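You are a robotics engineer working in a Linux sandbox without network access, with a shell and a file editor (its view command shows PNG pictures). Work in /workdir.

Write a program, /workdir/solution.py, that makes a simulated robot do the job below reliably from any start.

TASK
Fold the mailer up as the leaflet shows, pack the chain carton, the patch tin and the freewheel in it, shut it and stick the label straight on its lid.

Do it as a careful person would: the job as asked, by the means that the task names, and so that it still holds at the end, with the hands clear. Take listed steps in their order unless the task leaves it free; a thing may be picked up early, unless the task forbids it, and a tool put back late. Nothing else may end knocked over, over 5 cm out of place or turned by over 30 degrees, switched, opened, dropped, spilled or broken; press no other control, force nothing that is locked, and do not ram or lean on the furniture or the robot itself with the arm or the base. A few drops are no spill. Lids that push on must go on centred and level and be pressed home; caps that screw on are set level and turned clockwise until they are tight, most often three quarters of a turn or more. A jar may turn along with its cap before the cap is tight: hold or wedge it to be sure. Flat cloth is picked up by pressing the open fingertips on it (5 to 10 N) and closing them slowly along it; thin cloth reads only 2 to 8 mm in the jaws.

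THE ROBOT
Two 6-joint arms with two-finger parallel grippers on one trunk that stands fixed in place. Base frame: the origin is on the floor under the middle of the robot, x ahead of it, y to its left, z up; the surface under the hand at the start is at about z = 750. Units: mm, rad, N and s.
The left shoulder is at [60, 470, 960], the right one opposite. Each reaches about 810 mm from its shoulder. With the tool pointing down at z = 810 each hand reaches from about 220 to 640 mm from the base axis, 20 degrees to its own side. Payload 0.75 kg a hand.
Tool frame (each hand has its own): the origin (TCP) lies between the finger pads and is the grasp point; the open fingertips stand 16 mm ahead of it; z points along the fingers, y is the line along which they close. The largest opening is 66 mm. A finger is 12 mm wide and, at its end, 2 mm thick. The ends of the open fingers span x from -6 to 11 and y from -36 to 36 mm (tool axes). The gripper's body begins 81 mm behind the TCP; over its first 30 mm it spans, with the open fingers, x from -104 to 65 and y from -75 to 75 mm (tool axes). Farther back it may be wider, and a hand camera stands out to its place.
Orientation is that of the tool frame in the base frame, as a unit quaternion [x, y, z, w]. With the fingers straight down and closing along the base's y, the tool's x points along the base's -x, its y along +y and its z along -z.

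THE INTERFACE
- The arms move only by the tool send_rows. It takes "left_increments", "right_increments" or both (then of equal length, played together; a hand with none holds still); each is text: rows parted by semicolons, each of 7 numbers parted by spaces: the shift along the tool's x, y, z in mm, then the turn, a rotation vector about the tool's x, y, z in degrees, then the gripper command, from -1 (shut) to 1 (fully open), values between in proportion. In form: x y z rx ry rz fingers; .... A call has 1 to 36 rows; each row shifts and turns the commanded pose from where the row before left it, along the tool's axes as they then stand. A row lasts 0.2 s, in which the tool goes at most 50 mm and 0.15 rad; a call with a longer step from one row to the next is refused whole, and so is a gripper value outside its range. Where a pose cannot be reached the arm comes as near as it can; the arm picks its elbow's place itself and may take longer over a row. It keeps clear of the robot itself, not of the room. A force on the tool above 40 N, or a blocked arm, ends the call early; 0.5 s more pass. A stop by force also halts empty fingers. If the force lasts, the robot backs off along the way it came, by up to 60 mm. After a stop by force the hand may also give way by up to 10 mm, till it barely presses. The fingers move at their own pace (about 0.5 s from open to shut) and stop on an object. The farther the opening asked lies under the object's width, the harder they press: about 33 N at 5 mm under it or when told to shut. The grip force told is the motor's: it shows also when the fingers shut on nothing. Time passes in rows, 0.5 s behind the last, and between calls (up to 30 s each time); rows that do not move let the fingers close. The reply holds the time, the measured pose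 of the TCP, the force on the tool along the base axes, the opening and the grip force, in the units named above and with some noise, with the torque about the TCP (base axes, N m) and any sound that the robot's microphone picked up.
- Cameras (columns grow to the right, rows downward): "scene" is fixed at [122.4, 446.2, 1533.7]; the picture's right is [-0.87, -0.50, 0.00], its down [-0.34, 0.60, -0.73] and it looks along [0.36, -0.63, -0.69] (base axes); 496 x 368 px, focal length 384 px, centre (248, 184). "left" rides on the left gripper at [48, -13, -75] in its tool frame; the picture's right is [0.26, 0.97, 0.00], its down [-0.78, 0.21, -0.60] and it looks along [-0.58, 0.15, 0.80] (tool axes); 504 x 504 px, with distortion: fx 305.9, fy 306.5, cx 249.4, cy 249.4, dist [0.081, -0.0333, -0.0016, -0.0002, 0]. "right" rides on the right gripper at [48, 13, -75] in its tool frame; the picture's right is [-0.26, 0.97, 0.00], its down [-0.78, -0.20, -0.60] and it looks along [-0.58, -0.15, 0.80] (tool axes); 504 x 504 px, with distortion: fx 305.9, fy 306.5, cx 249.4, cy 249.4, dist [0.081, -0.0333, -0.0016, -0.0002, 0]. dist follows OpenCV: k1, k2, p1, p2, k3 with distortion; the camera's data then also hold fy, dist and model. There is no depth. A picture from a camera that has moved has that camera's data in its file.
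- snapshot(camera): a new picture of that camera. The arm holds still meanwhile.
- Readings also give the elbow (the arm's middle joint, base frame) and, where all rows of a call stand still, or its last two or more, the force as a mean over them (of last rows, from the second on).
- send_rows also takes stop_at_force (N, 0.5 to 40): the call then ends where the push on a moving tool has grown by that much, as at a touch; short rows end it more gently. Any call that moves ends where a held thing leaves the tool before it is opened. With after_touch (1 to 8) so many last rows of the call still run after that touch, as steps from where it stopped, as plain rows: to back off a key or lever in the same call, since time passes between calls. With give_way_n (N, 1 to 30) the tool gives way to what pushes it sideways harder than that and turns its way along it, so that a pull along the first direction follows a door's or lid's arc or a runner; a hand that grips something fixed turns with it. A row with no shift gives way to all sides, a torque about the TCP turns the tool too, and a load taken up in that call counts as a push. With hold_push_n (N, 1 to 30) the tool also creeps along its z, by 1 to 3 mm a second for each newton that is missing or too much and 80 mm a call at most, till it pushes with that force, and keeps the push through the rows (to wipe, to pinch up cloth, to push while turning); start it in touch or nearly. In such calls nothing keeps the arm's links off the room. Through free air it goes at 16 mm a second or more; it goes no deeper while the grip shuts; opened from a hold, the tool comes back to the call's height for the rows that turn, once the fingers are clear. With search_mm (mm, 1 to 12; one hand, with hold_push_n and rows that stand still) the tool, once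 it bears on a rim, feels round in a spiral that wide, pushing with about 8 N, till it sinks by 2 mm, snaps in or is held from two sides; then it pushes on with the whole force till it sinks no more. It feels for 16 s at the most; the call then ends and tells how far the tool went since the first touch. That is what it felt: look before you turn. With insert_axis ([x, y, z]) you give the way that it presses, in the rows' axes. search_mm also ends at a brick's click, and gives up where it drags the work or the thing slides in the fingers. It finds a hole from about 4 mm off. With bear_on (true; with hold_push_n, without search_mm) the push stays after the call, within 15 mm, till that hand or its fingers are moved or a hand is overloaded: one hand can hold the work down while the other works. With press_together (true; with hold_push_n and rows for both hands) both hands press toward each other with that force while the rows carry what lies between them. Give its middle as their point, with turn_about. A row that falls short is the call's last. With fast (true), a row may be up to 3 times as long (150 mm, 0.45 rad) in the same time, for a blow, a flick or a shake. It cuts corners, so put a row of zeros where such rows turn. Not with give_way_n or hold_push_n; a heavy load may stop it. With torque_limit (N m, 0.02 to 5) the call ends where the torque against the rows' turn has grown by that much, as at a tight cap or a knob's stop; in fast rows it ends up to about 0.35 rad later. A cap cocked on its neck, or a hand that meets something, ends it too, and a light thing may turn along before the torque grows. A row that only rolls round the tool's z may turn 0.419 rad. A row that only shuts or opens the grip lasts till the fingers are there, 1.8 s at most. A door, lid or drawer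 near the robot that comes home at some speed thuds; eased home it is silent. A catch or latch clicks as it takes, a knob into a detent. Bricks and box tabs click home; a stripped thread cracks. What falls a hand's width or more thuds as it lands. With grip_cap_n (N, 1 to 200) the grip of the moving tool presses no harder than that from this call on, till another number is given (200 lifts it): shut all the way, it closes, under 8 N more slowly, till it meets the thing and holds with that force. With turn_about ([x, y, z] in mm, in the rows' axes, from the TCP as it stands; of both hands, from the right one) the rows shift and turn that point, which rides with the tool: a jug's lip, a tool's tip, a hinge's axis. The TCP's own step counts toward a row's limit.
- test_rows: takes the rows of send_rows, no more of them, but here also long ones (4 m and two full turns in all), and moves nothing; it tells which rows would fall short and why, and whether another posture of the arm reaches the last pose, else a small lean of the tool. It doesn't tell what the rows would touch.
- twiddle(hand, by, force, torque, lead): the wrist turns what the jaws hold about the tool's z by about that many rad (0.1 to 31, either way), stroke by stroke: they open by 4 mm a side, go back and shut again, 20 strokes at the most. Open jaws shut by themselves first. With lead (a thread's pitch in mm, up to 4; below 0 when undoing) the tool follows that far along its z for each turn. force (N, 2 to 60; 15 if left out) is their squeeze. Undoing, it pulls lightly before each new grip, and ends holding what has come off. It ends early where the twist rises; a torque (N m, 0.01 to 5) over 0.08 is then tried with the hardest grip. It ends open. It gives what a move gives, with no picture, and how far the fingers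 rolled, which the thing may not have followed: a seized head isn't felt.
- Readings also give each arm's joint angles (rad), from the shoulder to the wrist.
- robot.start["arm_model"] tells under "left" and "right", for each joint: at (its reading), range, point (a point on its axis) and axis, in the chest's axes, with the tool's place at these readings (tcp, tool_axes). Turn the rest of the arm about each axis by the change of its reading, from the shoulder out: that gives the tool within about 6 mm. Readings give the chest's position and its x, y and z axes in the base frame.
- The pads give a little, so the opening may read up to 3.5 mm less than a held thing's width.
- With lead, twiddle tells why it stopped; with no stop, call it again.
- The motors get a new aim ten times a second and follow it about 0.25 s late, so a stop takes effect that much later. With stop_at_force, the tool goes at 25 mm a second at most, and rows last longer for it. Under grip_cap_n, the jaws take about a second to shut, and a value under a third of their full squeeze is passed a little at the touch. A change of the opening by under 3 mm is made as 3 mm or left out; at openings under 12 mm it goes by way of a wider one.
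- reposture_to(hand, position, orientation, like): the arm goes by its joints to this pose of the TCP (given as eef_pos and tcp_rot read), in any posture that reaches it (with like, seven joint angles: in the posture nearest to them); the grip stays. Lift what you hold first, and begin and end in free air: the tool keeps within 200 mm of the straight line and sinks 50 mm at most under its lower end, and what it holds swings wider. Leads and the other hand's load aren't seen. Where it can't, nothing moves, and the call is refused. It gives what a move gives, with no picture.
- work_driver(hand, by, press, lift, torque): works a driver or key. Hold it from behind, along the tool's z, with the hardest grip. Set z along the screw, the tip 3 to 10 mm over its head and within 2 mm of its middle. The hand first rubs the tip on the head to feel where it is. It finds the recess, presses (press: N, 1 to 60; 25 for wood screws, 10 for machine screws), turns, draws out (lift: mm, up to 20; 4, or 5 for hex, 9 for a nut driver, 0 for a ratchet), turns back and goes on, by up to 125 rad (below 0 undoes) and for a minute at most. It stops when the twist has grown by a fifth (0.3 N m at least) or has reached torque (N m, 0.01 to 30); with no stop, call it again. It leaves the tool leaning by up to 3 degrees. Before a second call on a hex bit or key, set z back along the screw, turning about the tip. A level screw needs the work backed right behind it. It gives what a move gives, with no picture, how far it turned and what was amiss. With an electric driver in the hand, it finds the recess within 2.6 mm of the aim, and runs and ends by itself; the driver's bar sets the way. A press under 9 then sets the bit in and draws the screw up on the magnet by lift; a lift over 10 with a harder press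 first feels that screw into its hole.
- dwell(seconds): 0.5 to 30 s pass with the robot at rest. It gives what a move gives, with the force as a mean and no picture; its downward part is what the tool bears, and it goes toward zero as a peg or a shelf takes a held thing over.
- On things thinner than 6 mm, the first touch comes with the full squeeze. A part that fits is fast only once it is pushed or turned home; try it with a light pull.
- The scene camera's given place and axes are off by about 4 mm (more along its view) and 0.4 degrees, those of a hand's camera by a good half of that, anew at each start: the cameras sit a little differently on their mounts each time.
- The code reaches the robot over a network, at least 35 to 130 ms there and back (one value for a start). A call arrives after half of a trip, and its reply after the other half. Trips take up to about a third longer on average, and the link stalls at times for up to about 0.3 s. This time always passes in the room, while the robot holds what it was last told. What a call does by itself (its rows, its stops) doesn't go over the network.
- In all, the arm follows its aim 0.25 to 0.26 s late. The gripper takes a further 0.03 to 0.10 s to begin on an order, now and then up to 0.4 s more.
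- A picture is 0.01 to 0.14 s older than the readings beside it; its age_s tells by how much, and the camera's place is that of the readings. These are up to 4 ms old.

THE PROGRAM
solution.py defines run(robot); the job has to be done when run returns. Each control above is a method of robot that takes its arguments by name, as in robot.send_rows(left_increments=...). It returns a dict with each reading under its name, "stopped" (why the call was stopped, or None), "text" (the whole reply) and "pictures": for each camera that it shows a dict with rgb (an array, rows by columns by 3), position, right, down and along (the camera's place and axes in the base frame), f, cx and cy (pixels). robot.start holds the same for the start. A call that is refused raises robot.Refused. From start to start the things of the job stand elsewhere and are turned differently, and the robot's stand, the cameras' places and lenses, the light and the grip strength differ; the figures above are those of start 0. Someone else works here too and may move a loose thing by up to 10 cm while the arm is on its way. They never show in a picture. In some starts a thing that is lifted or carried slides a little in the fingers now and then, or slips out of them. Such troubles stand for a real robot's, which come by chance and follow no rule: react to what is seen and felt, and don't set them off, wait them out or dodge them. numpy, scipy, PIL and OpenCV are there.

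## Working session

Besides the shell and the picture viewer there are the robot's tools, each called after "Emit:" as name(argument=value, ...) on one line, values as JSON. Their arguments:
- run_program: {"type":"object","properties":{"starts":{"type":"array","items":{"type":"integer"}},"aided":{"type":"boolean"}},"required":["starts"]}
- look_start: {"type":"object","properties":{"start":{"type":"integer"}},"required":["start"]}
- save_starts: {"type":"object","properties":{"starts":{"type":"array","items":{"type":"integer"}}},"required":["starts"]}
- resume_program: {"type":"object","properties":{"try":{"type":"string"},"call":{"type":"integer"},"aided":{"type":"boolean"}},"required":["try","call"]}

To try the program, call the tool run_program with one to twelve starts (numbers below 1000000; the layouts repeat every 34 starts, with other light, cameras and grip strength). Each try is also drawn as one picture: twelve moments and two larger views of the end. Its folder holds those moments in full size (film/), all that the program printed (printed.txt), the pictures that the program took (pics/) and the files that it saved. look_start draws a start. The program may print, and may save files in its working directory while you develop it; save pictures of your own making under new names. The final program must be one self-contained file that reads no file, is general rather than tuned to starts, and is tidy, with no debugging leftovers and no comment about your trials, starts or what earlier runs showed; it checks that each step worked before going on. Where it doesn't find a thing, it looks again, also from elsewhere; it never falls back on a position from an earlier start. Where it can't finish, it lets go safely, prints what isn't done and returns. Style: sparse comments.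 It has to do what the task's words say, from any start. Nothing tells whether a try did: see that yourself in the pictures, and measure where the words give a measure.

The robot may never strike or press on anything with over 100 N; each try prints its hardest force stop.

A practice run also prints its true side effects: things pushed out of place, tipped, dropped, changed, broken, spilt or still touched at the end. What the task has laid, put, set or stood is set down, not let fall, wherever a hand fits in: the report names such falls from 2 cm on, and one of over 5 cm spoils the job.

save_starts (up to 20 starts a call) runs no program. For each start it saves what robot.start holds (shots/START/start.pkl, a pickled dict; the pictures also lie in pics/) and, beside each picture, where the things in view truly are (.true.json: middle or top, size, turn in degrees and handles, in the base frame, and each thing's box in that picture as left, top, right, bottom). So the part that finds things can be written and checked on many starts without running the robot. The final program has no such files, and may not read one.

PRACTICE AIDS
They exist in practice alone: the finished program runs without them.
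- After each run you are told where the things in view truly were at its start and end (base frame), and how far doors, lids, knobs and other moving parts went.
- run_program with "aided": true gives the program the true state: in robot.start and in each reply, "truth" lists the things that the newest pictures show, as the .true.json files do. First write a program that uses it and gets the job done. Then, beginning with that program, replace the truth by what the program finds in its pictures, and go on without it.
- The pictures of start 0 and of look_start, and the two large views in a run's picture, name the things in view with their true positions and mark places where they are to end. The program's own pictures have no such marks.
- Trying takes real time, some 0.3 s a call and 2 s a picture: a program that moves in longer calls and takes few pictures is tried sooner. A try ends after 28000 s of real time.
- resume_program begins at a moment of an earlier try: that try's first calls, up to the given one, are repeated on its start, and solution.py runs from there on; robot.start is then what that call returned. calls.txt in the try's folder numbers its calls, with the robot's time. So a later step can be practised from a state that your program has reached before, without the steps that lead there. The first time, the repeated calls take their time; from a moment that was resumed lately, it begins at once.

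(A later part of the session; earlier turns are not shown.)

```bash
cd /workdir; cat src/a_core.py src/c_bot.py
```

```text
import re

import cv2
import numpy as np
from scipy.ndimage import gaussian_filter1d
from scipy.optimize import least_squares
from scipy.spatial.transform import Rotation as Rot

TABLE = 750.0
HANDS = ('left', 'right')
SIDE = {'left': -1, 'right': 1}
JOINTS = [0, 1, 3, 4, 5, 6]
EX, EY, EZ = np.eye(3)


class Failed(Exception):
    pass


def vec(*v):
    return np.array(v, float)


def unit(v):
    v = np.asarray(v, float)
    return v / np.linalg.norm(v)


def sind(deg):
    return np.sin(np.radians(deg))


def cosd(deg):
    return np.cos(np.radians(deg))


def expm(w):
    a = np.sqrt(w @ w)
    if a < 1e-12:
        return np.eye(3)
    x, y, z = w / a
    K = np.array([[0, -z, y], [z, 0, -x], [-y, x, 0]])
    return np.eye(3) + np.sin(a) * K + (1 - np.cos(a)) * K @ K


def logm(R):
    return Rot.from_matrix(R).as_rotvec()


def rot(axis, deg):
    return expm(unit(axis) * np.radians(deg))


def frame(z, y):
    z = unit(z)
    y = unit(np.asarray(y, float) - z * np.dot(y, z))
    return np.column_stack([np.cross(y, z), y, z])


def cross(a, b):
    return a[..., [1, 2, 0]] * b[..., [2, 0, 1]] - a[..., [2, 0, 1]] * b[..., [1, 2, 0]]


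DOWN = frame(-EZ, EY)
TIP = vec(4.7, 0, 16)


class Arm:
    """Kinematics of one arm. Poses are those of the point between the fingertips."""
    STIFFNESS = vec(150, 320, 330, 50, 115, 30) * 1000

    def __init__(self, name, start):
        self.name = name
        m = start['arm_model'][name]
        self.at = np.array(m['at'])[JOINTS]
        self.limits = np.array(m['range'])[JOINTS]
        self.axes = np.array([unit(m['axis'][j]) for j in JOINTS])
        self.points = np.array(m['point'])[JOINTS] + vec(0, 0, round(start['chest position'][2]))
        self.tcp = np.array(m['tcp']) + vec(0, 0, round(start['chest position'][2]))
        self.tool = Rot.from_matrix(np.array(m['tool_axes']).T).as_matrix()
        self.offset = np.zeros(6)
        self.mount = np.zeros(6)
        self.read(start)
        self.opening = 66.0
        self.settle()

    def settle(self):
        """Take the measured pose as the commanded one."""
        self.cmd, self.push = self.raw, np.zeros(3)
        self.goal = self.q.copy()
        self.lag = np.zeros(6)

    def fk(self, q):
        R, t = np.eye(3), np.zeros(3)
        axes, points = np.empty((6, 3)), np.empty((6, 3))
        for j in range(6):
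            axes[j], points[j] = R @ self.axes[j], R @ self.points[j] + t
            Q = expm(axes[j] * (q[j] - self.at[j]))
            R, t = Q @ R, Q @ (t - points[j]) + points[j]
        p = R @ self.tcp + t
        return p, R @ self.tool, cross(axes, p - points).T, axes.T

    def true(self, q):
        p, R, Jp, Jr = self.fk(q + self.offset)
        return p + R @ TIP, R, Jp + cross(Jr.T, R @ TIP).T, Jr

    def ik(self, p, R, q):
        q = q.copy()
        for _ in range(40):
            p0, R0, Jp, Jr = self.true(q)
            e = np.r_[p - p0, 200 * logm(R @ R0.T)]
            if np.abs(e).max() < .02:
                break
            J = np.vstack([Jp, 200 * Jr])
            d = np.linalg.solve(J.T @ J + np.eye(6), J.T @ e)
            q += d * min(1, .3 / np.abs(d).max())
        return q, np.abs(e).max()

    def posture(self, p, R):
        """Joint angles for a pose, with the elbow up and the wrist unflipped; None if out of reach."""
        for roll in (0, 2, -2):
            q, miss = self.ik(p, R, vec(np.arctan2(*(p - self.points[0])[1::-1]), .4, 1.3, 0, 1.2, roll))
            if q[4] < 0:
                q[3:] = q[3] + np.pi, -q[4], q[5] + np.pi
            q[3:] = (q[3:] + np.pi) % (2 * np.pi) - np.pi
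            if miss < 1 and self.within(q):
                return q
        return None

    def within(self, q):
        return (q > self.limits[:, 0] + .03).all() and (q < self.limits[:, 1] - .03).all()

    def read(self, reply):
        n = self.name
        self.raw = np.array(reply[n + '_eef_pos']), Rot.from_quat(reply[n + '_tcp_rot']).as_matrix()
        q = np.array(reply[n + '_joint angles'])[JOINTS]
        p, _, Jp, _ = self.fk(q)
        self.q = q + Jp.T @ np.linalg.solve(Jp @ Jp.T + 3e3 * np.eye(3), self.raw[0] - p)
        self.width = reply[n + '_gripper_width']
        self.force = np.array(reply[n + '_force'])

    @property
    def pose(self):
        return self.true(self.q)[:2]

    @property
    def aim(self):
        return self.true(self.goal)[:2]

    def friction(self, q):
        """How far the joints rest off their command after turning up and after turning down."""
        p, R = self.fk(q)[:2]
        reach = np.linalg.norm((p - 200 * R[:, 2] - self.points[1])[:2]) - 450
        return vec(-2.5, -11 + .028 * reach, -8, -2, 0, -3) / 1000, vec(2.5, 27 + .075 * reach, 7.5, 2, 7, 3) / 1000

    def trim(self, gain):
        """Put a miss in free air down to the command, so that the next row makes up for it."""
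        p0, R0 = self.fk(self.goal)[:2]
        p1, R1 = self.fk(self.goal + gain * (self.q - self.goal))[:2]
        self.cmd = self.cmd[0] + p1 - p0, R1 @ R0.T @ self.cmd[1]

    def row(self, q, opening, push):
        """One row towards joint angles q, leading each joint by its friction and by what it takes to push."""
        lo, hi = self.friction(q)
        self.lag = np.clip(self.lag - (q - self.goal) * (hi - lo) / .004, lo, hi)
        self.goal, self.opening, self.push = q, opening, push
        p1, R1 = self.fk(q - self.lag + push @ self.true(q)[2] / self.STIFFNESS)[:2]
        p0, R0 = self.cmd
        shift, turn = R0.T @ (p1 - p0), logm(R0.T @ R1)
        shift *= min(1, 49.5 / max(np.linalg.norm(shift), 1e-9))
        turn *= min(1, .148 / max(np.linalg.norm(turn), 1e-9))
        row = np.round(np.r_[shift, np.degrees(turn), opening / 33 - 1], 3)
        self.cmd = p0 + R0 @ row[:3], R0 @ expm(np.radians(row[3:6]))
        return ' '.join('%.3f' % x for x in row)


def camera_pose(pic):
    R = np.column_stack([pic['right'], pic['down'], pic['along']])
    return np.array(pic['position'], float), Rot.from_matrix(R).as_matrix()


def project(pic, X, pose):
    c = (np.asarray(X, float) - pose[0]) @ pose[1]
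    z = np.maximum(c[..., 2], 1e-3)
    x, y = c[..., 0] / z, c[..., 1] / z
    if 'dist' in pic:
        k1, k2, p1, p2, k3 = pic['dist']
        r2 = np.minimum(x * x + y * y, 2.0)
        k = 1 + k1 * r2 + k2 * r2 ** 2 + k3 * r2 ** 3
        x, y = x * k + 2 * p1 * x * y + p2 * (r2 + 2 * x * x), y * k + p1 * (r2 + 2 * y * y) + 2 * p2 * x * y
    return np.clip(np.stack([pic['f'] * x + pic['cx'], pic.get('fy', pic['f']) * y + pic['cy']], -1), -9999, 9999)


def sample(img, px):
    px = px.astype(np.float32)
    shape = px.shape[:-1]
    px = px.reshape(shape[0], -1, 2)
    return cv2.remap(img, px[..., 0], px[..., 1], cv2.INTER_LINEAR).reshape(shape + img.shape[2:])


def nudge(pose, x):
    return pose[0] + x[:3], expm(x[3:6]) @ pose[1]


class View:
    """A picture together with the readings at its time."""

    def __init__(self, pic, arm=None):
        self.pic, self.arm = pic, arm
        if arm:
            self.q, self.width = arm.q.copy(), arm.width
            p, R = camera_pose(pic)
            self.eye = arm.raw[1].T @ (p - arm.raw[0]) - TIP, arm.raw[1].T @ R

    @property
    def pose(self):
        if not self.arm:
            return camera_pose(self.pic)
        p, R = self.arm.true(self.q)[:2]
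        c, C = nudge(self.arm.eye, self.arm.mount)
        return p + R @ c, R @ C


class Bot:
    def __init__(self, robot):
        self.robot, self.reply = robot, robot.start
        self.arms = {h: Arm(h, robot.start) for h in HANDS}
        for h, arm in self.arms.items():
            arm.eye = View(robot.start['pictures'][h], arm).eye

    def update(self, reply):
        self.reply = reply
        for arm in self.arms.values():
            arm.read(reply)

    def look(self, camera):
        return View(self.robot.snapshot(camera=camera)['pictures'][camera], self.arms.get(camera))

    def move(self, speed=25, turn=6.5, rest=0, options=None, **ways):
        """Play ways of (point, orientation, opening, push) for one hand or both; speed is in mm a row."""
        count = max(len(w) for w in ways.values())
        plans = {h: self.plan((*self.arms[h].aim, self.arms[h].opening, self.arms[h].push), way, count) for h, way in ways.items()}
        steps = np.max([self.steps(plan, speed, turn) for plan in plans.values()], 0)
        paths = {h: self.follow(self.arms[h], self.arms[h].goal, plan, steps) for h, plan in plans.items()}
        self.play({h: p + p[-1:] * rest for h, p in paths.items()}, options)

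    def go(self, speed=40, turn=7.5, **ways):
        """A move that ends in free air."""
        self.move(speed, turn, 1, **ways)
        for h in ways:
            self.arms[h].trim(.7)

    def swing(self, **goals):
        """Go by the joints to the given angles."""
        paths = {}
        for h, stops in goals.items():
            arm = self.arms[h]
            q0, paths[h] = arm.goal, []
            for q1 in map(np.array, stops):
                paths[h] += [(q, arm.opening, 0 * EZ) for q in self.by_joints(arm, q0, q1)]
                q0 = q1
        count = max(len(p) for p in paths.values()) + 1
        self.play({h: p + p[-1:] * (count - len(p)) for h, p in paths.items()})

    def hop(self, height, **goals):
        """Go to poses (point, orientation, opening) by way of a height over the table."""
        paths = {}
        for h, (p, R, opening) in goals.items():
            arm = self.arms[h]
            p0, R0 = arm.aim
            up, over = (np.r_[x[:2], max(x[2], TABLE + height)] for x in (p0, p))
            q = arm.posture(over, R)
            if q is None:
                raise Failed('the %s hand cannot reach %s' % (h, np.round(over)))
            path = self.line(arm, (arm.goal, arm.opening, arm.push), [(None, None, None, 0 * EZ), (up,)], 30)
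            path += [(x, opening, 0 * EZ) for x in self.by_joints(arm, path[-1][0], q)]
            paths[h] = path + self.line(arm, path[-1], [(p,)], 25)
        count = max(len(p) for p in paths.values()) + 1
        self.play({h: p + p[-1:] * (count - len(p)) for h, p in paths.items()})
        for h in goals:
            self.arms[h].trim(.7)

    def line(self, arm, first, way, speed):
        plan = self.plan((*arm.true(first[0])[:2], *first[1:]), way, len(way))
        return self.follow(arm, first[0], plan, self.steps(plan, speed, 7.5))

    @staticmethod
    def plan(first, way, count):
        plan = [first]
        for i in range(count):
            given = (*way[i], None, None, None) if i < len(way) else (None,) * 4
            plan.append(tuple(old if new is None else new for old, new in zip(plan[-1], given)))
        return plan

    @staticmethod
    def steps(plan, speed, turn):
        return [max(1, int(np.ceil(max(np.linalg.norm(p1 - p0) / speed, np.degrees(np.linalg.norm(logm(R1 @ R0.T))) / turn,
                                       np.linalg.norm(f1 - f0) / 3) - .05)))
                for (p0, R0, _, f0), (p1, R1, _, f1) in zip(plan, plan[1:])]

    @staticmethod
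    def follow(arm, q, plan, steps):
        path = []
        for (p0, R0, w0, f0), (p1, R1, w1, f1), n in zip(plan, plan[1:], steps):
            turn = logm(R1 @ R0.T)
            for f in np.arange(1, n + 1) / n:
                q, miss = arm.ik(p0 + (p1 - p0) * f, expm(turn * f) @ R0, q)
                if miss > 1 or not arm.within(q):
                    raise Failed('the %s hand cannot reach %s %s' % (arm.name, np.round(p0 + (p1 - p0) * f), np.round(q, 2)))
                path.append((q, w0 + (w1 - w0) * f, f0 + (f1 - f0) * f))
        return path

    @staticmethod
    def by_joints(arm, q0, q1):
        poses = [arm.fk(q0 + (q1 - q0) * f)[:2] for f in np.linspace(0, 1, 7)]
        n = int(6 * max(max(np.linalg.norm(b[0] - a[0]) / 45, np.linalg.norm(logm(b[1] @ a[1].T)) / .14)
                        for a, b in zip(poses, poses[1:]))) + 1
        return [q0 + (q1 - q0) * (i + 1) / n for i in range(n)]

    def play(self, paths, options=None):
        done = 0
        while done < max(len(p) for p in paths.values()):
            rows = {h + '_increments': '; '.join(self.arms[h].row(*x) for x in p[done:done + 36]) for h, p in paths.items()}
            self.update(self.robot.send_rows(**rows, **(options or {})))
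            why = self.reply['stopped']
            if not why:
                done += 36
                continue
            for h in paths if 'left the tool' in why else HANDS:
                self.arms[h].settle()
            if 'left the tool' not in why:
                raise Failed(why)
            done += int(re.search(r'row (\d+)', why).group(1))

    def aim_camera(self, hand, target, along, distance, heading):
        """The hand's pose from which its camera looks along a direction at a target."""
        c, C = self.arms[hand].eye
        R = frame(along, heading) @ C.T
        return target - unit(along) * distance - R @ c, R


def calibrate(shots, place):
    """Fit the arms' reading errors and the blank's place to camera poses (view, pose, weight) in the blank's frame."""
    arms = list({view.arm for view, _, _ in shots})
    spread = np.r_[.025, .012, .012, .07, .04, .07, [2.0] * 3, [.004] * 3]
    floor = np.diag(vec(.4, .4, .4, .0012, .0012, .0012) ** 2)
    whiten = [np.linalg.cholesky(np.linalg.inv(np.linalg.inv(w) + floor)).T for _, _, w in shots]

    def residuals(x):
        at = Place(*(place.xyt + x[:3] * [1, 1, .005]))
        for i, arm in enumerate(arms):
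            arm.offset, arm.mount = (x[3 + 12 * i:15 + 12 * i] * spread).reshape(2, 6)
        out = [x[3:]]
        for arm in arms:
            q = next(view.q for view, _, _ in shots if view.arm is arm)
            out.append((arm.fk(q + arm.offset)[0] - arm.fk(q)[0]) / 6)
        for (view, (c, C), _), W in zip(shots, whiten):
            p, R = view.pose
            out.append(W @ np.r_[at.local(p) - c, logm(at.R.T @ R @ C.T)])
        return np.concatenate(out)

    fit = least_squares(residuals, np.zeros(3 + 12 * len(arms)), loss='soft_l1', f_scale=2.5)
    return Place(*(place.xyt + fit.x[:3] * [1, 1, .005])), residuals(fit.x)[15 * len(arms):].reshape(-1, 6)


def measure_blank(view, guess, reach, turn):
    """(view, camera pose in the blank's frame, weight) and the blank's rough place, or None if it isn't seen."""
    pose, home, best = view.pose, Place(0, 0, 0), None
    for place in search_blank(view.pic, pose, guess, reach, turn, 3):
        (c, C), weight, count, share = fit_camera(view.pic, (home(place.local(pose[0])), place.R.T @ pose[1]), home)
        if count > 70 and share > .55 and (not best or count > best[0]):
            best = count, (view, (home.local(c), C), weight), place
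            if share > .75:
                break
    return best and best[1:]
```

```bash
cd /workdir; cat src/d_box.py src/f_fold.py
```

```text
def mailer_panels():
    """name: (parent, point on the crease, direction away from the crease, outline in the flat blank)"""
    def both(half):
        return half + [(-u, v) for u, v in half[::-1]]

    panels = {
        'base': (None, (0, 0), (0, 1), both([(93.3, -56.5), (93.3, 56.5)])),
        'front': ('base', (0, -56.5), (0, -1), both([(4, -109.6), (9, -114), (10.5, -119.3), (90.3, -119.3), (90.3, -56.5)])),
        'back': ('base', (0, 56.5), (0, 1), both([(90.3, 56.5), (90.3, 119.4)])),
        'lid': ('back', (0, 119.4), (0, 1), both([(82.3, 119.4), (82.3, 229.1)])),
        'flap': ('lid', (0, 229.1), (0, 1), both([(77.5, 229.1), (77.5, 255), (76.5, 273), (70.5, 281.5), (60, 287.3)]))}
    ear = [(90, 60), (139.5, 60), (142.5, 63), (142.5, 102), (118.5, 116), (90, 118)]
    sides = {
        'front ear': ('front', 90, [(u, -v) for u, v in ear]),
        'back ear': ('back', 90, ear),
        'outer': ('base', 93.3, [(93.3, -58), (156.3, -58), (156.3, 58), (93.3, 58)]),
        'top': ('outer', 156.3, [(156.3, -54), (163.1, -53.5), (163.1, 53.5), (156.3, 54)]),
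        'inner': ('top', 163.1, [(163.1, -53.5), (224.3, -50.5), (224.3, 50.5), (163.1, 53.5)]),
        'wing': ('lid', 82, [(82, 121.5), (93, 123.5), (104, 129), (115, 139), (136.3, 169.5), (136.3, 204.3), (82, 223)])}
    for h, s in SIDE.items():
        for name, (parent, crease, outline) in sides.items():
            parent = h + ' ' + parent if parent in sides else parent
            panels[h + ' ' + name] = parent, (crease * s, 0), (s, 0), [(u * s, v) for u, v in outline]
    return {name: (parent, vec(*at, CARD / 2), vec(*away, 0), np.array(outline, float))
            for name, (parent, at, away, outline) in panels.items()}


PANELS = mailer_panels()


def panel_frames(place, folds):
    """For each panel (t, R), so that t + R @ p is where the point p of the flat blank lies. Folds are in degrees."""
    frames = {None: (place.origin, place.R)}
    for name, (parent, at, away, _) in PANELS.items():
        t, R = frames[parent]
        Q = R @ rot(np.cross(away, EZ), folds.get(name, 0))
        frames[name] = t + R @ at - Q @ at, Q
    return frames


HAND = {-1: 'left', 1: 'right'}
FRONT, BACK = -1, 1
END = {FRONT: 'front', BACK: 'back'}


class Folder(Bot):
    """Strokes on the mailer. Side s is 1 for the right and -1 for the left; u counts outwards on that side."""

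    def __init__(self, robot):
        super().__init__(robot)
        self.box, self.folds = None, dict.fromkeys(PANELS, 0.0)

    def at(self, s, u, v, z):
        return self.box((s * u, v, z))

    def towards(self, s, u, v, z):
        return self.box.R @ vec(s * u, v, z)

    def tool(self, s, out, back, roll):
        """Fingers down and closing along u, rolled about the vertical, the wrist leaning outwards and backwards."""
        return self.box.R @ expm(np.radians(vec(-back, s * out, 0))) @ rot(EZ, s * roll) @ frame(-EZ, -EX)

    def finger(self, s, u, v, z, R, opening, which=1):
        """The hand's pose that puts the tip of its outer (1) or inner (-1) finger at a point."""
        across = R[:, 1] * np.sign(R[:, 1] @ self.towards(s, which, 0, 0))
        return self.at(s, u, v, z) - across * opening / 2, R, opening

    def do(self, s, way, speed=5, rest=0, cap=None):
        self.move(speed, rest=rest, options=cap and {'grip_cap_n': cap}, **{HAND[s]: way})

    def reach(self, s, pose, height):
        self.hop(height, **{HAND[s]: pose})

    def stand_by(self, s, height=150):
        self.reach(s, (self.at(s, 250, -40, height), self.tool(s, 10, 0, 0), 66), height)

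    def hold(self, s, u, v, height=25, lean=(41, 10, -139)):
        """Press the card to the table with the shut fingers."""
        p = self.at(s, u, v, 5)
        self.reach(s, (p + 12 * EZ, self.tool(s, *lean), 0), height)
        self.do(s, [(p,), (None, None, None, -17 * EZ)], 8)

    def pry(self, s, u, v, radius, lift, roll, lean):
        """Lift an edge off the table: the outer finger closes on it with a light, steady push and rises."""
        def pose(z, out=0):
            R = self.tool(s, 8.5 + lean * max(z, 0) / lift, 0, roll)
            return self.finger(s, u + out - radius + np.sqrt(radius ** 2 - z ** 2), v, z + level, R, 58)[:2]

        arm, inwards, level = self.arms[HAND[s]], self.towards(s, -1, 0, 0), 0
        self.do(s, [(*pose(8, 8), 58, 0 * EZ), pose(-1, 8), (None, None, None, -4 * EZ)], 6)
        level = max(arm.pose[0][2] - arm.aim[0][2] - 3, 0)
        self.do(s, [(*pose(-1), 0, 4 * inwards - 3 * EZ)], 3, rest=4, cap=4)
        self.note('closed')
        self.do(s, [(None, None, None, 4 * inwards)] + [pose(z) for z in (0, 1, 2, 3, 4, 5.5, 7, 9, *range(11, lift + 1, 3))], 5)
        self.note('pried')

    def stand_up(self, s, u, v, radius, lift, roll, grip):
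        """Stand a flat panel upright by its outer edge and pinch it."""
        def beside(z):
            return self.finger(s, u + 8, v, z, self.tool(s, 8.5, 0, roll), 58)

        self.reach(s, beside(12), 80)
        self.pry(s, u, v, radius, lift, roll, 0)
        for attempt in range(3):
            self.do(s, [(*beside(lift - 3), 0 * EZ)], 8)
            self.pry(s, u, v, radius, lift, roll, 9)
            self.do(s, [(*self.finger(s, u - .58 * radius, v, lift, self.tool(s, 16, 0, roll), 40)[:2], None, 0 * EZ), grip], 4, rest=4)
            self.note('stood')
            if self.arms[HAND[s]].width < 25:
                self.do(s, [(None, None, 9), (None,), (None, None, 0)], rest=4, cap=200)
                if self.arms[HAND[s]].width > 1.2:
                    return
            self.do(s, [(self.at(s, u - 25, v, 75), None, 58), beside(70)], 15)
        raise Failed('the card does not come up')

    def stand_ear(self, s, end, lean):
        self.stand_up(s, 142.5, end * 84, 52, 23, 165, self.on_ear(s, end, 0, 90, self.tool(s, 0, lean, 180)))

    def fold_back_ear(self, s):
        self.hold(-s, 0, 82, 100, (30, 13, -115))
        self.stand_ear(s, BACK, 0)
        self.hold(-s, 47, 20, 25, (32, -1, -119))
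        tips = (93, 32, 2), (80, 30, 5), (66, 22, 8), (57, 14, 8), (54, 8, 8)
        way = [self.finger(s, u, 84, z, self.tool(s, out, 0, 180), 36) for u, z, out in tips]
        self.do(s, way + [(None, None, None, -6 * EZ)], 7)
        self.wait(6)
        self.note('pressed')
        self.do(s, [(*way[3], 0 * EZ), way[2], way[1], self.finger(s, 110, 84, 45, self.tool(s, 0, 0, 180), 66)], 15)
        self.folds[HAND[s] + ' back ear'] = 102

    def on_ear(self, s, end, wall, ear, R, r=26, l=41):
        """The hand's place for a pinch r from the wall's crease and l from the ear's."""
        n = l * sind(ear)
        p = self.at(s, 90 + l * cosd(ear), end * (56.5 + r * cosd(wall) - n * sind(wall)), 1.3 + r * sind(wall) + n * cosd(wall))
        return p + 5 * R[:, 2], R

    def raise_wall(self, s, end):
        """Swing a wall up by its pinched ear; past halfway a downward push on the ear holds it."""
        outs, leans = {FRONT: ((0, 0, 0, 0), (-20, 25, 25, 0)), BACK: ((17, 8, 7, 3), (14, -26, -26, -22))}[end]
        way = []
        for wall in range(10, 91, 10):
            R = self.tool(s, np.interp(wall, (0, 45, 60, 90), outs), np.interp(wall, (0, 45, 60, 90), leans), 180)
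            up, inwards = np.interp(wall, (10, 25, 40, 60, 90), (2, 1, -2, -8, -10)), np.interp(wall, (10, 40, 60, 90), (1, 4, 3, 0))
            way.append((*self.on_ear(s, end, wall, 90, R, *((37, 36) if end == BACK else ())), 0, self.towards(s, 0, -end * inwards, up)))
        self.do(s, way, 5)
        self.folds[END[end]] = 80
        self.note('raise')

    def take_back_ear(self, s):
        pose = self.on_ear(s, BACK, 0, self.folds[HAND[s] + ' back ear'] - 6, self.tool(s, 17, 14, 180), 37, 36)
        self.reach(s, (pose[0] - 25 * pose[1][:, 2], pose[1], 40), 80)
        self.do(s, [pose, (None, None, 0)], 8, rest=4)
        self.note('pinched')

    def unfold_front_ear(self, s):
        way = [(*self.on_ear(s, FRONT, 90, ear, self.tool(s, 0, 0, ear + 90)), 0, -9 * max(sind(ear), 0) * EZ)
               for ear in range(75, -46, -15)]
        self.do(s, way, 8)
        self.wait(2)
        self.do(s, [(None, None, 50)], rest=2)
        self.folds.update({'front': 48, HAND[s] + ' front ear': -5})

    def overfold_front(self, s, top, seconds):
        def tip(wall):
            if wall < 90:
                return self.at(s, -9, -56.5 - 63 * cosd(wall) - np.interp(wall, (55, 90), (16, 3)), 63 * sind(wall) - 26)
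            return self.at(s, -9, -56.5 - 43 * cosd(wall) - 3 * sind(wall), 1.3 + 43 * sind(wall) - 3 * cosd(wall))

        start = self.folds['front']
        self.reach(s, (tip(start) + self.towards(s, 0, -14, 0), self.tool(s, 31, 12, -89), 0), 100)
        self.do(s, [(tip(a), None, None, self.towards(s, 0, sind(a), cosd(a)) * a / 30) for a in np.linspace(start, top, 9)], 6)
        self.wait(seconds)
        self.note('over')
        self.do(s, [(tip(a), None, None, 0 * EZ) for a in np.linspace(top, 70, 6)[1:]], 10)
        self.folds['front'] = 88

    def fold_front_ear(self, s, top=163, seconds=10):
        name, wall = HAND[s] + ' front ear', self.folds['front']
        start = self.folds[name]
        poses = [self.on_ear(s, FRONT, w, ear, self.tool(s, 0, 0, ear - 90), 38, 38)
                 for w, ear in zip(np.r_[wall, [89] * 11], np.linspace(start, top, 12))]
        self.reach(s, (*poses[0], 36), 90)
        self.do(s, [(None, None, 0)], rest=3)
        self.do(s, poses[1:], 8)
        self.wait(seconds)
        self.note('ear over')
        self.do(s, poses[-2:6:-1] + [(None, None, 36)], 12, rest=1)
        self.folds[name] = 92

    def lift_side(self, s, top, roll=0):
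        def pose(outer, inner):
            R = self.tool(s, 90 - inner, 0, roll)
            return self.at(s, 93.3 + 63 * cosd(outer) + 36 * cosd(inner), 0, 63 * sind(outer) + 36 * sind(inner)), R

        self.stand_up(s, 224.3, 0, 65, 41, roll, (self.at(s, 161, 0, 42), self.tool(s, 0, 0, roll)))
        self.do(s, [pose(outer, 90 + outer / 8) for outer in np.linspace(10, top, 7)[1:]], 6)
        self.note('side')
        self.wait(5)
        self.do(s, [pose(60, 80), (None, None, 66), (self.at(s, 160, 0, 150),)], 12)
        self.folds.update({HAND[s] + ' outer': 46, HAND[s] + ' top': 19, HAND[s] + ' inner': 7})

    def roll_side(self, s):
        """Curl a raised side over the ears with the inner finger, then squeeze it home."""
        tips = [(182, 100, 0, 56), (112, 108, 0, 56), (76, 101, 3, 56), (60, 90, 8, 56), (52, 74, 13, 56),
                (50, 58, 13, 56), (52, 45, 8, 54), (59, 35, 3, 44), (72, 30, 0, 28)]
        way = [self.finger(s, u, -4, z, self.tool(s, out, -12, 180), w, -1) for u, z, out, w in tips]
        self.reach(s, way[0], 150)
        for pose in way[1:]:
            self.do(s, [pose], 6)
            self.note('roll')
        self.do(s, [(self.at(s, 90, -4, 28), None, 0)], 4, rest=4)
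        self.note('squeezed')

    def wait(self, seconds):
        self.update(self.robot.dwell(seconds=seconds))

    def note(self, tag):
        pass
```

```bash
cd /workdir; cat dev/dbg.py dev/mk.py dev/dry.py dev/e31.py dev/e33.py dev/calls.py dev/last.sh
```

```text
import pickle, base64, copy, re
CHECK=True
np.set_printoptions(suppress=True, precision=1, linewidth=220)
RESUME=None
DRY=False; QUIET=()
class Log:
    def __init__(s, robot):
        s.r=robot; s.start=robot.start; s.Refused=robot.Refused; s.T={}; s.n=0; s.states={}; s.b=None; s.V={}; s.log=[]
        if RESUME: s.n=RESUME['n']; s.start=RESUME['start']; s.T=RESUME['T']
        s.see(robot.start); s.log.append((s.n,'start',{},robot.start))
    def see(s,r):
        for t in r.get('truth',[]): s.T[t['name']]=t
        s.fresh={t['name'] for t in r.get('truth',[])}
    def __getattr__(s, n):
        def f(**k):
            if n=='send_rows' and CHECK:
                t=s.r.test_rows(**{a:v for a,v in k.items() if a.endswith('increments')})['text']; s.n+=1
                if 'every row' not in t: print('!!',s.n+1,re.sub(r'(row \d+), [\d, ]*',r'\1.. ',t)[:170])
            r=getattr(s.r,n)(**k); s.n+=1; s.log.append((s.n,n,k,r)); s.see(r); s.keep(); return r
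        return f
    def keep(s):
        if s.b: s.states[s.n]=copy.deepcopy(dict(arms={h:vars(a) for h,a in s.b.arms.items()},V=s.V,T=s.T,mem={k:(v.xyt if isinstance(v,Place) else v) for k,v in vars(s.b).items() if k not in ('robot','reply','arms','views')}))
    def save(s):
        st=dict(s.start); st['pictures']={c:{k:v for k,v in p.items() if k!='rgb'} for c,p in st['pictures'].items()}
        pickle.dump(s.log,open('log.pkl','wb')); pickle.dump((st,s.states),open('states.pkl','wb'))
    def place(s):
        m=s.T['mailer']; return Place(m['centre'][0],m['centre'][1],np.radians(m['yaw']))
    def angles(s):
        ab=lambda n:''.join(w[0] for w in n.split()[1:]).upper()
        m=s.T['mailer']
        return '[%d %d %d y%d t%d] '%(*m['centre'],m['yaw'],m['tilt'])+' '.join('%s%d'%(ab(n),round(t['now'])) for n,t in sorted(s.T.items()) if 'now' in t and abs(t['now'])>1.5 and n in s.fresh)
def say(b,place,tag='',hands=HANDS):
    o='%d %s'%(b.robot.n,tag)
    for h in hands:
        a=b.arms[h]; o+=' %s %s e%s F%s w%.0f'%(h[0],place.local(a.pose[0]),(a.pose[0]-a.aim[0])@place.R,np.round(a.force@place.R).astype(int),a.width)
    print(o,b.robot.angles() if 'mailer' in b.robot.T else '',' '.join(l for l in b.reply['text'].split('\n') if 'sound' in l or 'heard' in l))
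def guarded(f):
    def run(robot):
        raw=robot.start; robot=Log(robot); b=robot.b=Dev(robot)
        if RESUME:
            for h,a in b.arms.items(): vars(a).update({k:v for k,v in RESUME['arms'][h].items() if k!='eye'})
            robot.V=RESUME['V']; vars(b).update(RESUME.get('mem',{})); b.box=b.box is not None and Place(*b.box) or None
            if 'left_eef_pos' in raw: b.update(raw)
        try: f(b,robot,robot.V)
        except Failed as e: print('FAILED',e)
        finally: robot.save()
    return run
PARK=(.35,0.,1.7,0,1.45,.35)
VIEWS=[(0.55,0.63,1.69,1.15,1.1,-0.43),(1.42,0.43,1.68,-0.86,1.61,-0.43),(1.43,0.33,1.72,-0.66,0.69,2.82),(0.81,0.79,0.95,0.11,1.36,2.78),(0.15,0.33,2.05,1.28,0.89,2.06)]
HOME=Place(355,0,-np.pi/2)
def quickcal(b,place):
    shots=[]
    for h in HANDS:
        arm=b.arms[h]; arm.opening=66
        for q in VIEWS:
            b.swing(**{h:[q]})
            m=measure_blank(b.look(h),place,75,12)
            if m: shots.append(m[0])
            else: print('no fit')
        b.swing(**{h:[PARK]})
    pl,res=calibrate(shots,place)
    print('cal',len(shots),pl.xyt[:2],np.degrees(pl.xyt[2]),'true',place.xyt[:2],np.degrees(place.xyt[2]),np.abs(res).max(1))
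    b.robot.V['pl']=pl.xyt; b.robot.keep(); print('calibrated at call',b.robot.n)
    return pl
def lean(h,p,tilt,roll=0):
    out=unit((p-vec(60,-470*SIDE[h],0))*[1,1,0]); z=np.sin(np.radians(tilt))*out-np.cos(np.radians(tilt))*EZ
    return frame(z,np.cross(EZ,out))@rot(EZ,roll*SIDE[h])
def truedrag(b,HOME=HOME):
    robot=b.robot
    b.swing(left=[PARK],right=[PARK])
    for i in range(3):
        pl=robot.place(); d=np.degrees(HOME.xyt[2]-pl.xyt[2])
        if abs(d)<2.5 and np.linalg.norm(pl.origin-HOME.origin)<8: break
        at={'left':vec(-120,85,4),'right':vec(115,85,4)}
        b.go(**{h:[(pl(at[h])+50*EZ,lean(h,pl(at[h]),22-8*SIDE[h]),0,0*EZ)] for h in HANDS})
        b.move(**{h:[(pl(at[h]),),(None,None,None,-7*EZ)] for h in HANDS},speed=10)
        b.move(**{h:[(HOME(at[h]),lean(h,HOME(at[h]),22-8*SIDE[h]))] for h in HANDS},speed=10,turn=3,rest=1); say(b,HOME,'drag',[])
        b.go(**{h:[(None,None,None,0*EZ),(HOME(at[h])+40*EZ,)] for h in HANDS},speed=20)
    b.swing(left=[PARK],right=[PARK])

def arc(h0,axis,r0,a):
    return h0+rot(axis,a)@r0
def wait(b,pl,s=3):
    b.update(b.robot.dwell(seconds=s)); say(b,pl,'wait',[])
def here(b):
    t=b.robot.place().xyt; return Place(*(t+b.robot.V.get('d',0)))
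def ang(robot,n): return robot.T['mailer '+n]['now']
def sd(x): return np.sin(np.radians(x))
def cd(x): return np.cos(np.radians(x))
def pry(b,h,edge,inw,r,cap=4,top=42):
    pl=here(b); e=pl(edge); n=pl.R@vec(*inw); R=frame(.15*n-EZ,n*SIDE[h]); off=29*R[:,1]*SIDE[h]-4*n
    b.go(**{h:[(None,None,58),(e+off+45*EZ,R),(e+off+10*EZ,)]})
    b.move(**{h:[(e+off-1*EZ,),(None,None,None,-4*EZ)]},speed=4)
    b.move(**{h:[(None,None,0,-2*EZ+3*n)]},rest=5,options=dict(grip_cap_n=cap))
    way=[(e+off,None,None,1.5*cap*n)]+[(e+off+r*sd(a)*EZ+r*(1-cd(a))*n,) for a in np.linspace(7,top,6)]
    try: b.move(**{h:way},speed=2.5)
    except Failed as x: print(x)
    say(b,pl,'pried',[h])
    b.move(**{h:[(None,None,66,0*EZ),(e+off-8*n+50*EZ,)]},speed=10,options=dict(grip_cap_n=200)); say(b,pl,'off',[])

def tool(pl,du,dv,roll): return pl.R@expm(np.radians(vec(-dv,du,0)))@rot(EZ,roll)@frame(-EZ,-EX)
def hold(b,h,p,R,w=0,f=17,height=40):
    b.hop(height,**{h:(p+12*EZ,R,w)}); b.move(**{h:[(p,),(None,None,None,-f*EZ)]},speed=8)

NAMES={n:('mailer '+{'front':'front wall','back':'back wall','lid':'lid','flap':'tuck flap'}.get(n,n.replace('outer','outer wall').replace('inner','inner wall').replace('top','wall top').replace('wing','lid wing'))) for n in PANELS if n!='base'}
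class Dev(Folder):
    def note(s,tag,hands=None):
        s.robot.keep()
        if not DRY and (tag not in QUIET): say(s,s.box,tag,[h for h in HANDS if h==s.last] if hands is None else hands)
    def do(s,side,*a,**k):
        s.last=HAND[side]; Folder.do(s,side,*a,**k)
    def sense(s,tag=''):
        if DRY:
            s.box=DRY if isinstance(DRY,Place) else s.box or here(s); return
        s.look('scene'); s.box=here(s)
        for n,t in NAMES.items():
            if t in s.robot.fresh: s.folds[n]=s.robot.T[t]['now']
        s.note('== '+tag,[])
import sys,glob,pickle,base64,py_compile,zlib
# mk.py exp.py [run call]
s=''.join(open(f).read() for f in sorted(glob.glob('/workdir/src/*.py')))+open('/workdir/dev/dbg.py').read()
if len(sys.argv)>2:
    run=glob.glob('/workdir/runs/%03d_*'%int(sys.argv[2]))[0]; n=int(sys.argv[3])
    st,states=pickle.load(open(run+'/states.pkl','rb'))
    R=dict(states[n],n=n,start=st)
    s=s.replace('RESUME=None','import zlib\nRESUME=pickle.loads(zlib.decompress(base64.b64decode(%r)))'%base64.b64encode(zlib.compress(pickle.dumps(R))))
    print(run.split('/')[-1],n)
s+=open(sys.argv[1]).read()
open('/workdir/solution.py','w').write(s); py_compile.compile('/workdir/solution.py',doraise=True)
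# kinematic dry run of solution.py: reach, slab, table and hand-hand clearance
import sys,io,contextlib,traceback
g={}; exec(open('/workdir/dev/geo.py').read(),g)
s={'__name__':'sol'}; exec(compile(open('/workdir/solution.py').read(),'/workdir/solution.py','exec'),s); np=s['np']
seen={}
def play(self,paths,options=None):
    where=[f.lineno for f in traceback.extract_stack() if f.filename.endswith('solution.py') and f.name not in ('move','go','swing','hop','do','reach')][-1]
    stack=[f.name for f in traceback.extract_stack()]; where=(where,[f.lineno for f in traceback.extract_stack() if f.name=='run'][-1])
    for i in range(max(map(len,paths.values()))):
        for h,p in paths.items():
            a=self.arms[h]; q,a.opening,a.push=p[min(i,len(p)-1)]; a.goal=a.q=q.copy(); a.width=max(a.opening,2.6)
        o=g['clear'](getattr(self,'box',None) or g['Place'](2000,0,0),self.folds,**{h:(*a.pose,a.opening) for h,a in self.arms.items()})
        for k,d in o.items():
            if (k[1]=='table' or k[1] in g['PANELS']) and ((k[0][2]=='f' and (k[1]=='table' or 'reach' not in stack or k[0][0] not in [h[0] for h in paths] or i<9)) or d>(1 if k[0][2]=='f' else 6)): continue
            if ':' in k[1] and d>12: continue
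            seen.setdefault(where,{})[k]=min(d,seen.get(where,{}).get(k,99))
    return None
s['Bot'].play=play; s['DRY']=s['Place'](float(sys.argv[2]),float(sys.argv[3]),-np.pi/2) if len(sys.argv)>3 else True; s['Log'].save=lambda self:None
S=g['start'](int(sys.argv[1]) if len(sys.argv)>1 else 19)
import json,glob
for f in glob.glob('/workdir/shots/%d/pics/*scene.true.json'%(int(sys.argv[1]) if len(sys.argv)>1 else 19)):
    t=json.load(open(f)); TR=t if isinstance(t,list) else [v for v in t.values() if isinstance(v,list)][0]
if not s['RESUME']: S['truth']=TR
class Fake:
    start=dict(S); Refused=Exception
    def __getattr__(self,n): return lambda **k: dict(S)
if s['RESUME']: Fake.start={'pictures':{}}; s['RESUME']['start']['pictures']=S['pictures']
s['Bot'].update=lambda self,r:None
buf=io.StringIO()
with contextlib.redirect_stdout(buf): s['run'](Fake())
for l in buf.getvalue().split('\n'):
    if 'FAILED' in l or 'DRY' in l: print(l)
L=open('/workdir/solution.py').read().split('\n')
done=set()
for w,o in seen.items():
  key=g['fmt'](dict(sorted(o.items(),key=lambda x:x[1])[:3]))
  if key not in done: done.add(key); print('DRY',L[w[1]-1].strip()[:28],'|',L[w[0]-1].strip()[:34],'->',g['fmt'](dict(sorted(o.items(),key=lambda x:x[1])[:3])))
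QUIET=('closed','pried')
@guarded
def run(b,robot,V):
    if not DRY: truedrag(b,Place(360,5,-np.pi/2))
    b.sense()
    b.fold_back_ear(1); b.stand_by(1,100); b.stand_by(-1,100); b.sense('RB')
    b.fold_back_ear(-1); b.stand_by(-1,100); b.sense('LB')
    b.hold(1,20,-76,25,(35,10,-139)); b.stand_ear(-1,FRONT,-20)
    b.hold(1,30,-25,25,(35,10,-139)); b.sense()
    b.raise_wall(-1,FRONT)
    b.unfold_front_ear(-1); b.stand_by(-1,120)
    b.hold(1,32,24,25,(25,8,-112)); b.sense('unfolded'); b.folds['front']=42; b.overfold_front(-1,156,15); b.stand_by(-1,120); b.sense('front')
    if b.folds['front']<70: return
    b.hold(1,66,23,25,(31,7,-82)); b.fold_front_ear(-1); b.stand_by(-1,120); b.stand_by(1,120); b.sense('LF')
    b.hold(-1,66,23,120,(31,7,-82)); b.fold_front_ear(1); b.stand_by(1,120); b.sense('RF')
    b.lift_side(1,85); b.stand_by(1,150); b.stand_by(-1,150); b.sense('side')
    b.hold(1,27,12,150,(11,-20,-137)); b.take_back_ear(-1); b.raise_wall(-1,BACK); b.sense('back')
QUIET=()
@guarded
def run(b,robot,V):
    b.stand_by(-1,150)
    b.hold(1,27,12,150,(11,-20,-137)); b.take_back_ear(-1); b.raise_wall(-1,BACK)
    b.do(-1,[(*b.on_ear(-1,BACK,94,90,b.tool(-1,3,-22,180),37,36),0,-13*EZ)],3,rest=1); b.note('push')
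    b.do(1,[(None,None,None,0*EZ),(b.at(1,45,5,60),),(b.at(1,90,-10,130),)],15); b.stand_by(1,150); b.sense('back')
    b.do(-1,[b.on_ear(-1,BACK,94,90,b.tool(-1,-2,-22,180),37,36)],3,rest=1); b.note('lean')
    b.folds['back']=90
    if DRY: b.folds.update({'right outer':0,'right top':0,'right inner':0})
    b.roll_side(1); b.sense()
# calls.py run a b : readings of calls a..b in the blank's frame
import sys,glob,pickle
exec(open('/workdir/dev/lib.py').read())
run=glob.glob('/workdir/runs/%03d_*'%int(sys.argv[1]))[0]; L=pickle.load(open(run+'/log.pkl','rb')); np.set_printoptions(suppress=True,precision=1,linewidth=200)
for n,name,k,r in L:
    if int(sys.argv[2])<=n<=int(sys.argv[3]) and 'left_eef_pos' in r:
        m=[t for t in r.get('truth',[]) if t['name']=='mailer']; pl=Place(*m[0]['centre'][:2],np.radians(m[0]['yaw'])) if m else pl
        o='%d %s %s'%(n,name,[int(x) for x in (*pl.xyt[:2],np.degrees(pl.xyt[2]))])
        for h in HANDS:
            if h+'_increments' in k:
                R=Rot.from_quat(r[h+'_tcp_rot']).as_matrix()
                o+=' %s%d %s F%s w%.0f'%(h[0],k[h+'_increments'].count(';')+1,pl.local(r[h+'_eef_pos']+R@TIP),np.array(r[h+'_force'])@pl.R,r[h+'_gripper_width'])
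        print(o,r.get('stopped') and r['stopped'][:30] or '')
#!/bin/sh
# last.sh n cols scale : montage of the last n pictures of the newest run
cd /workdir; r=$(ls -dt runs/*/ | head -1); python3 dev/mont.py tmp/m.png ${2:-3} ${3:-1} $(ls $r/pics/*.png | tail -$1)
```

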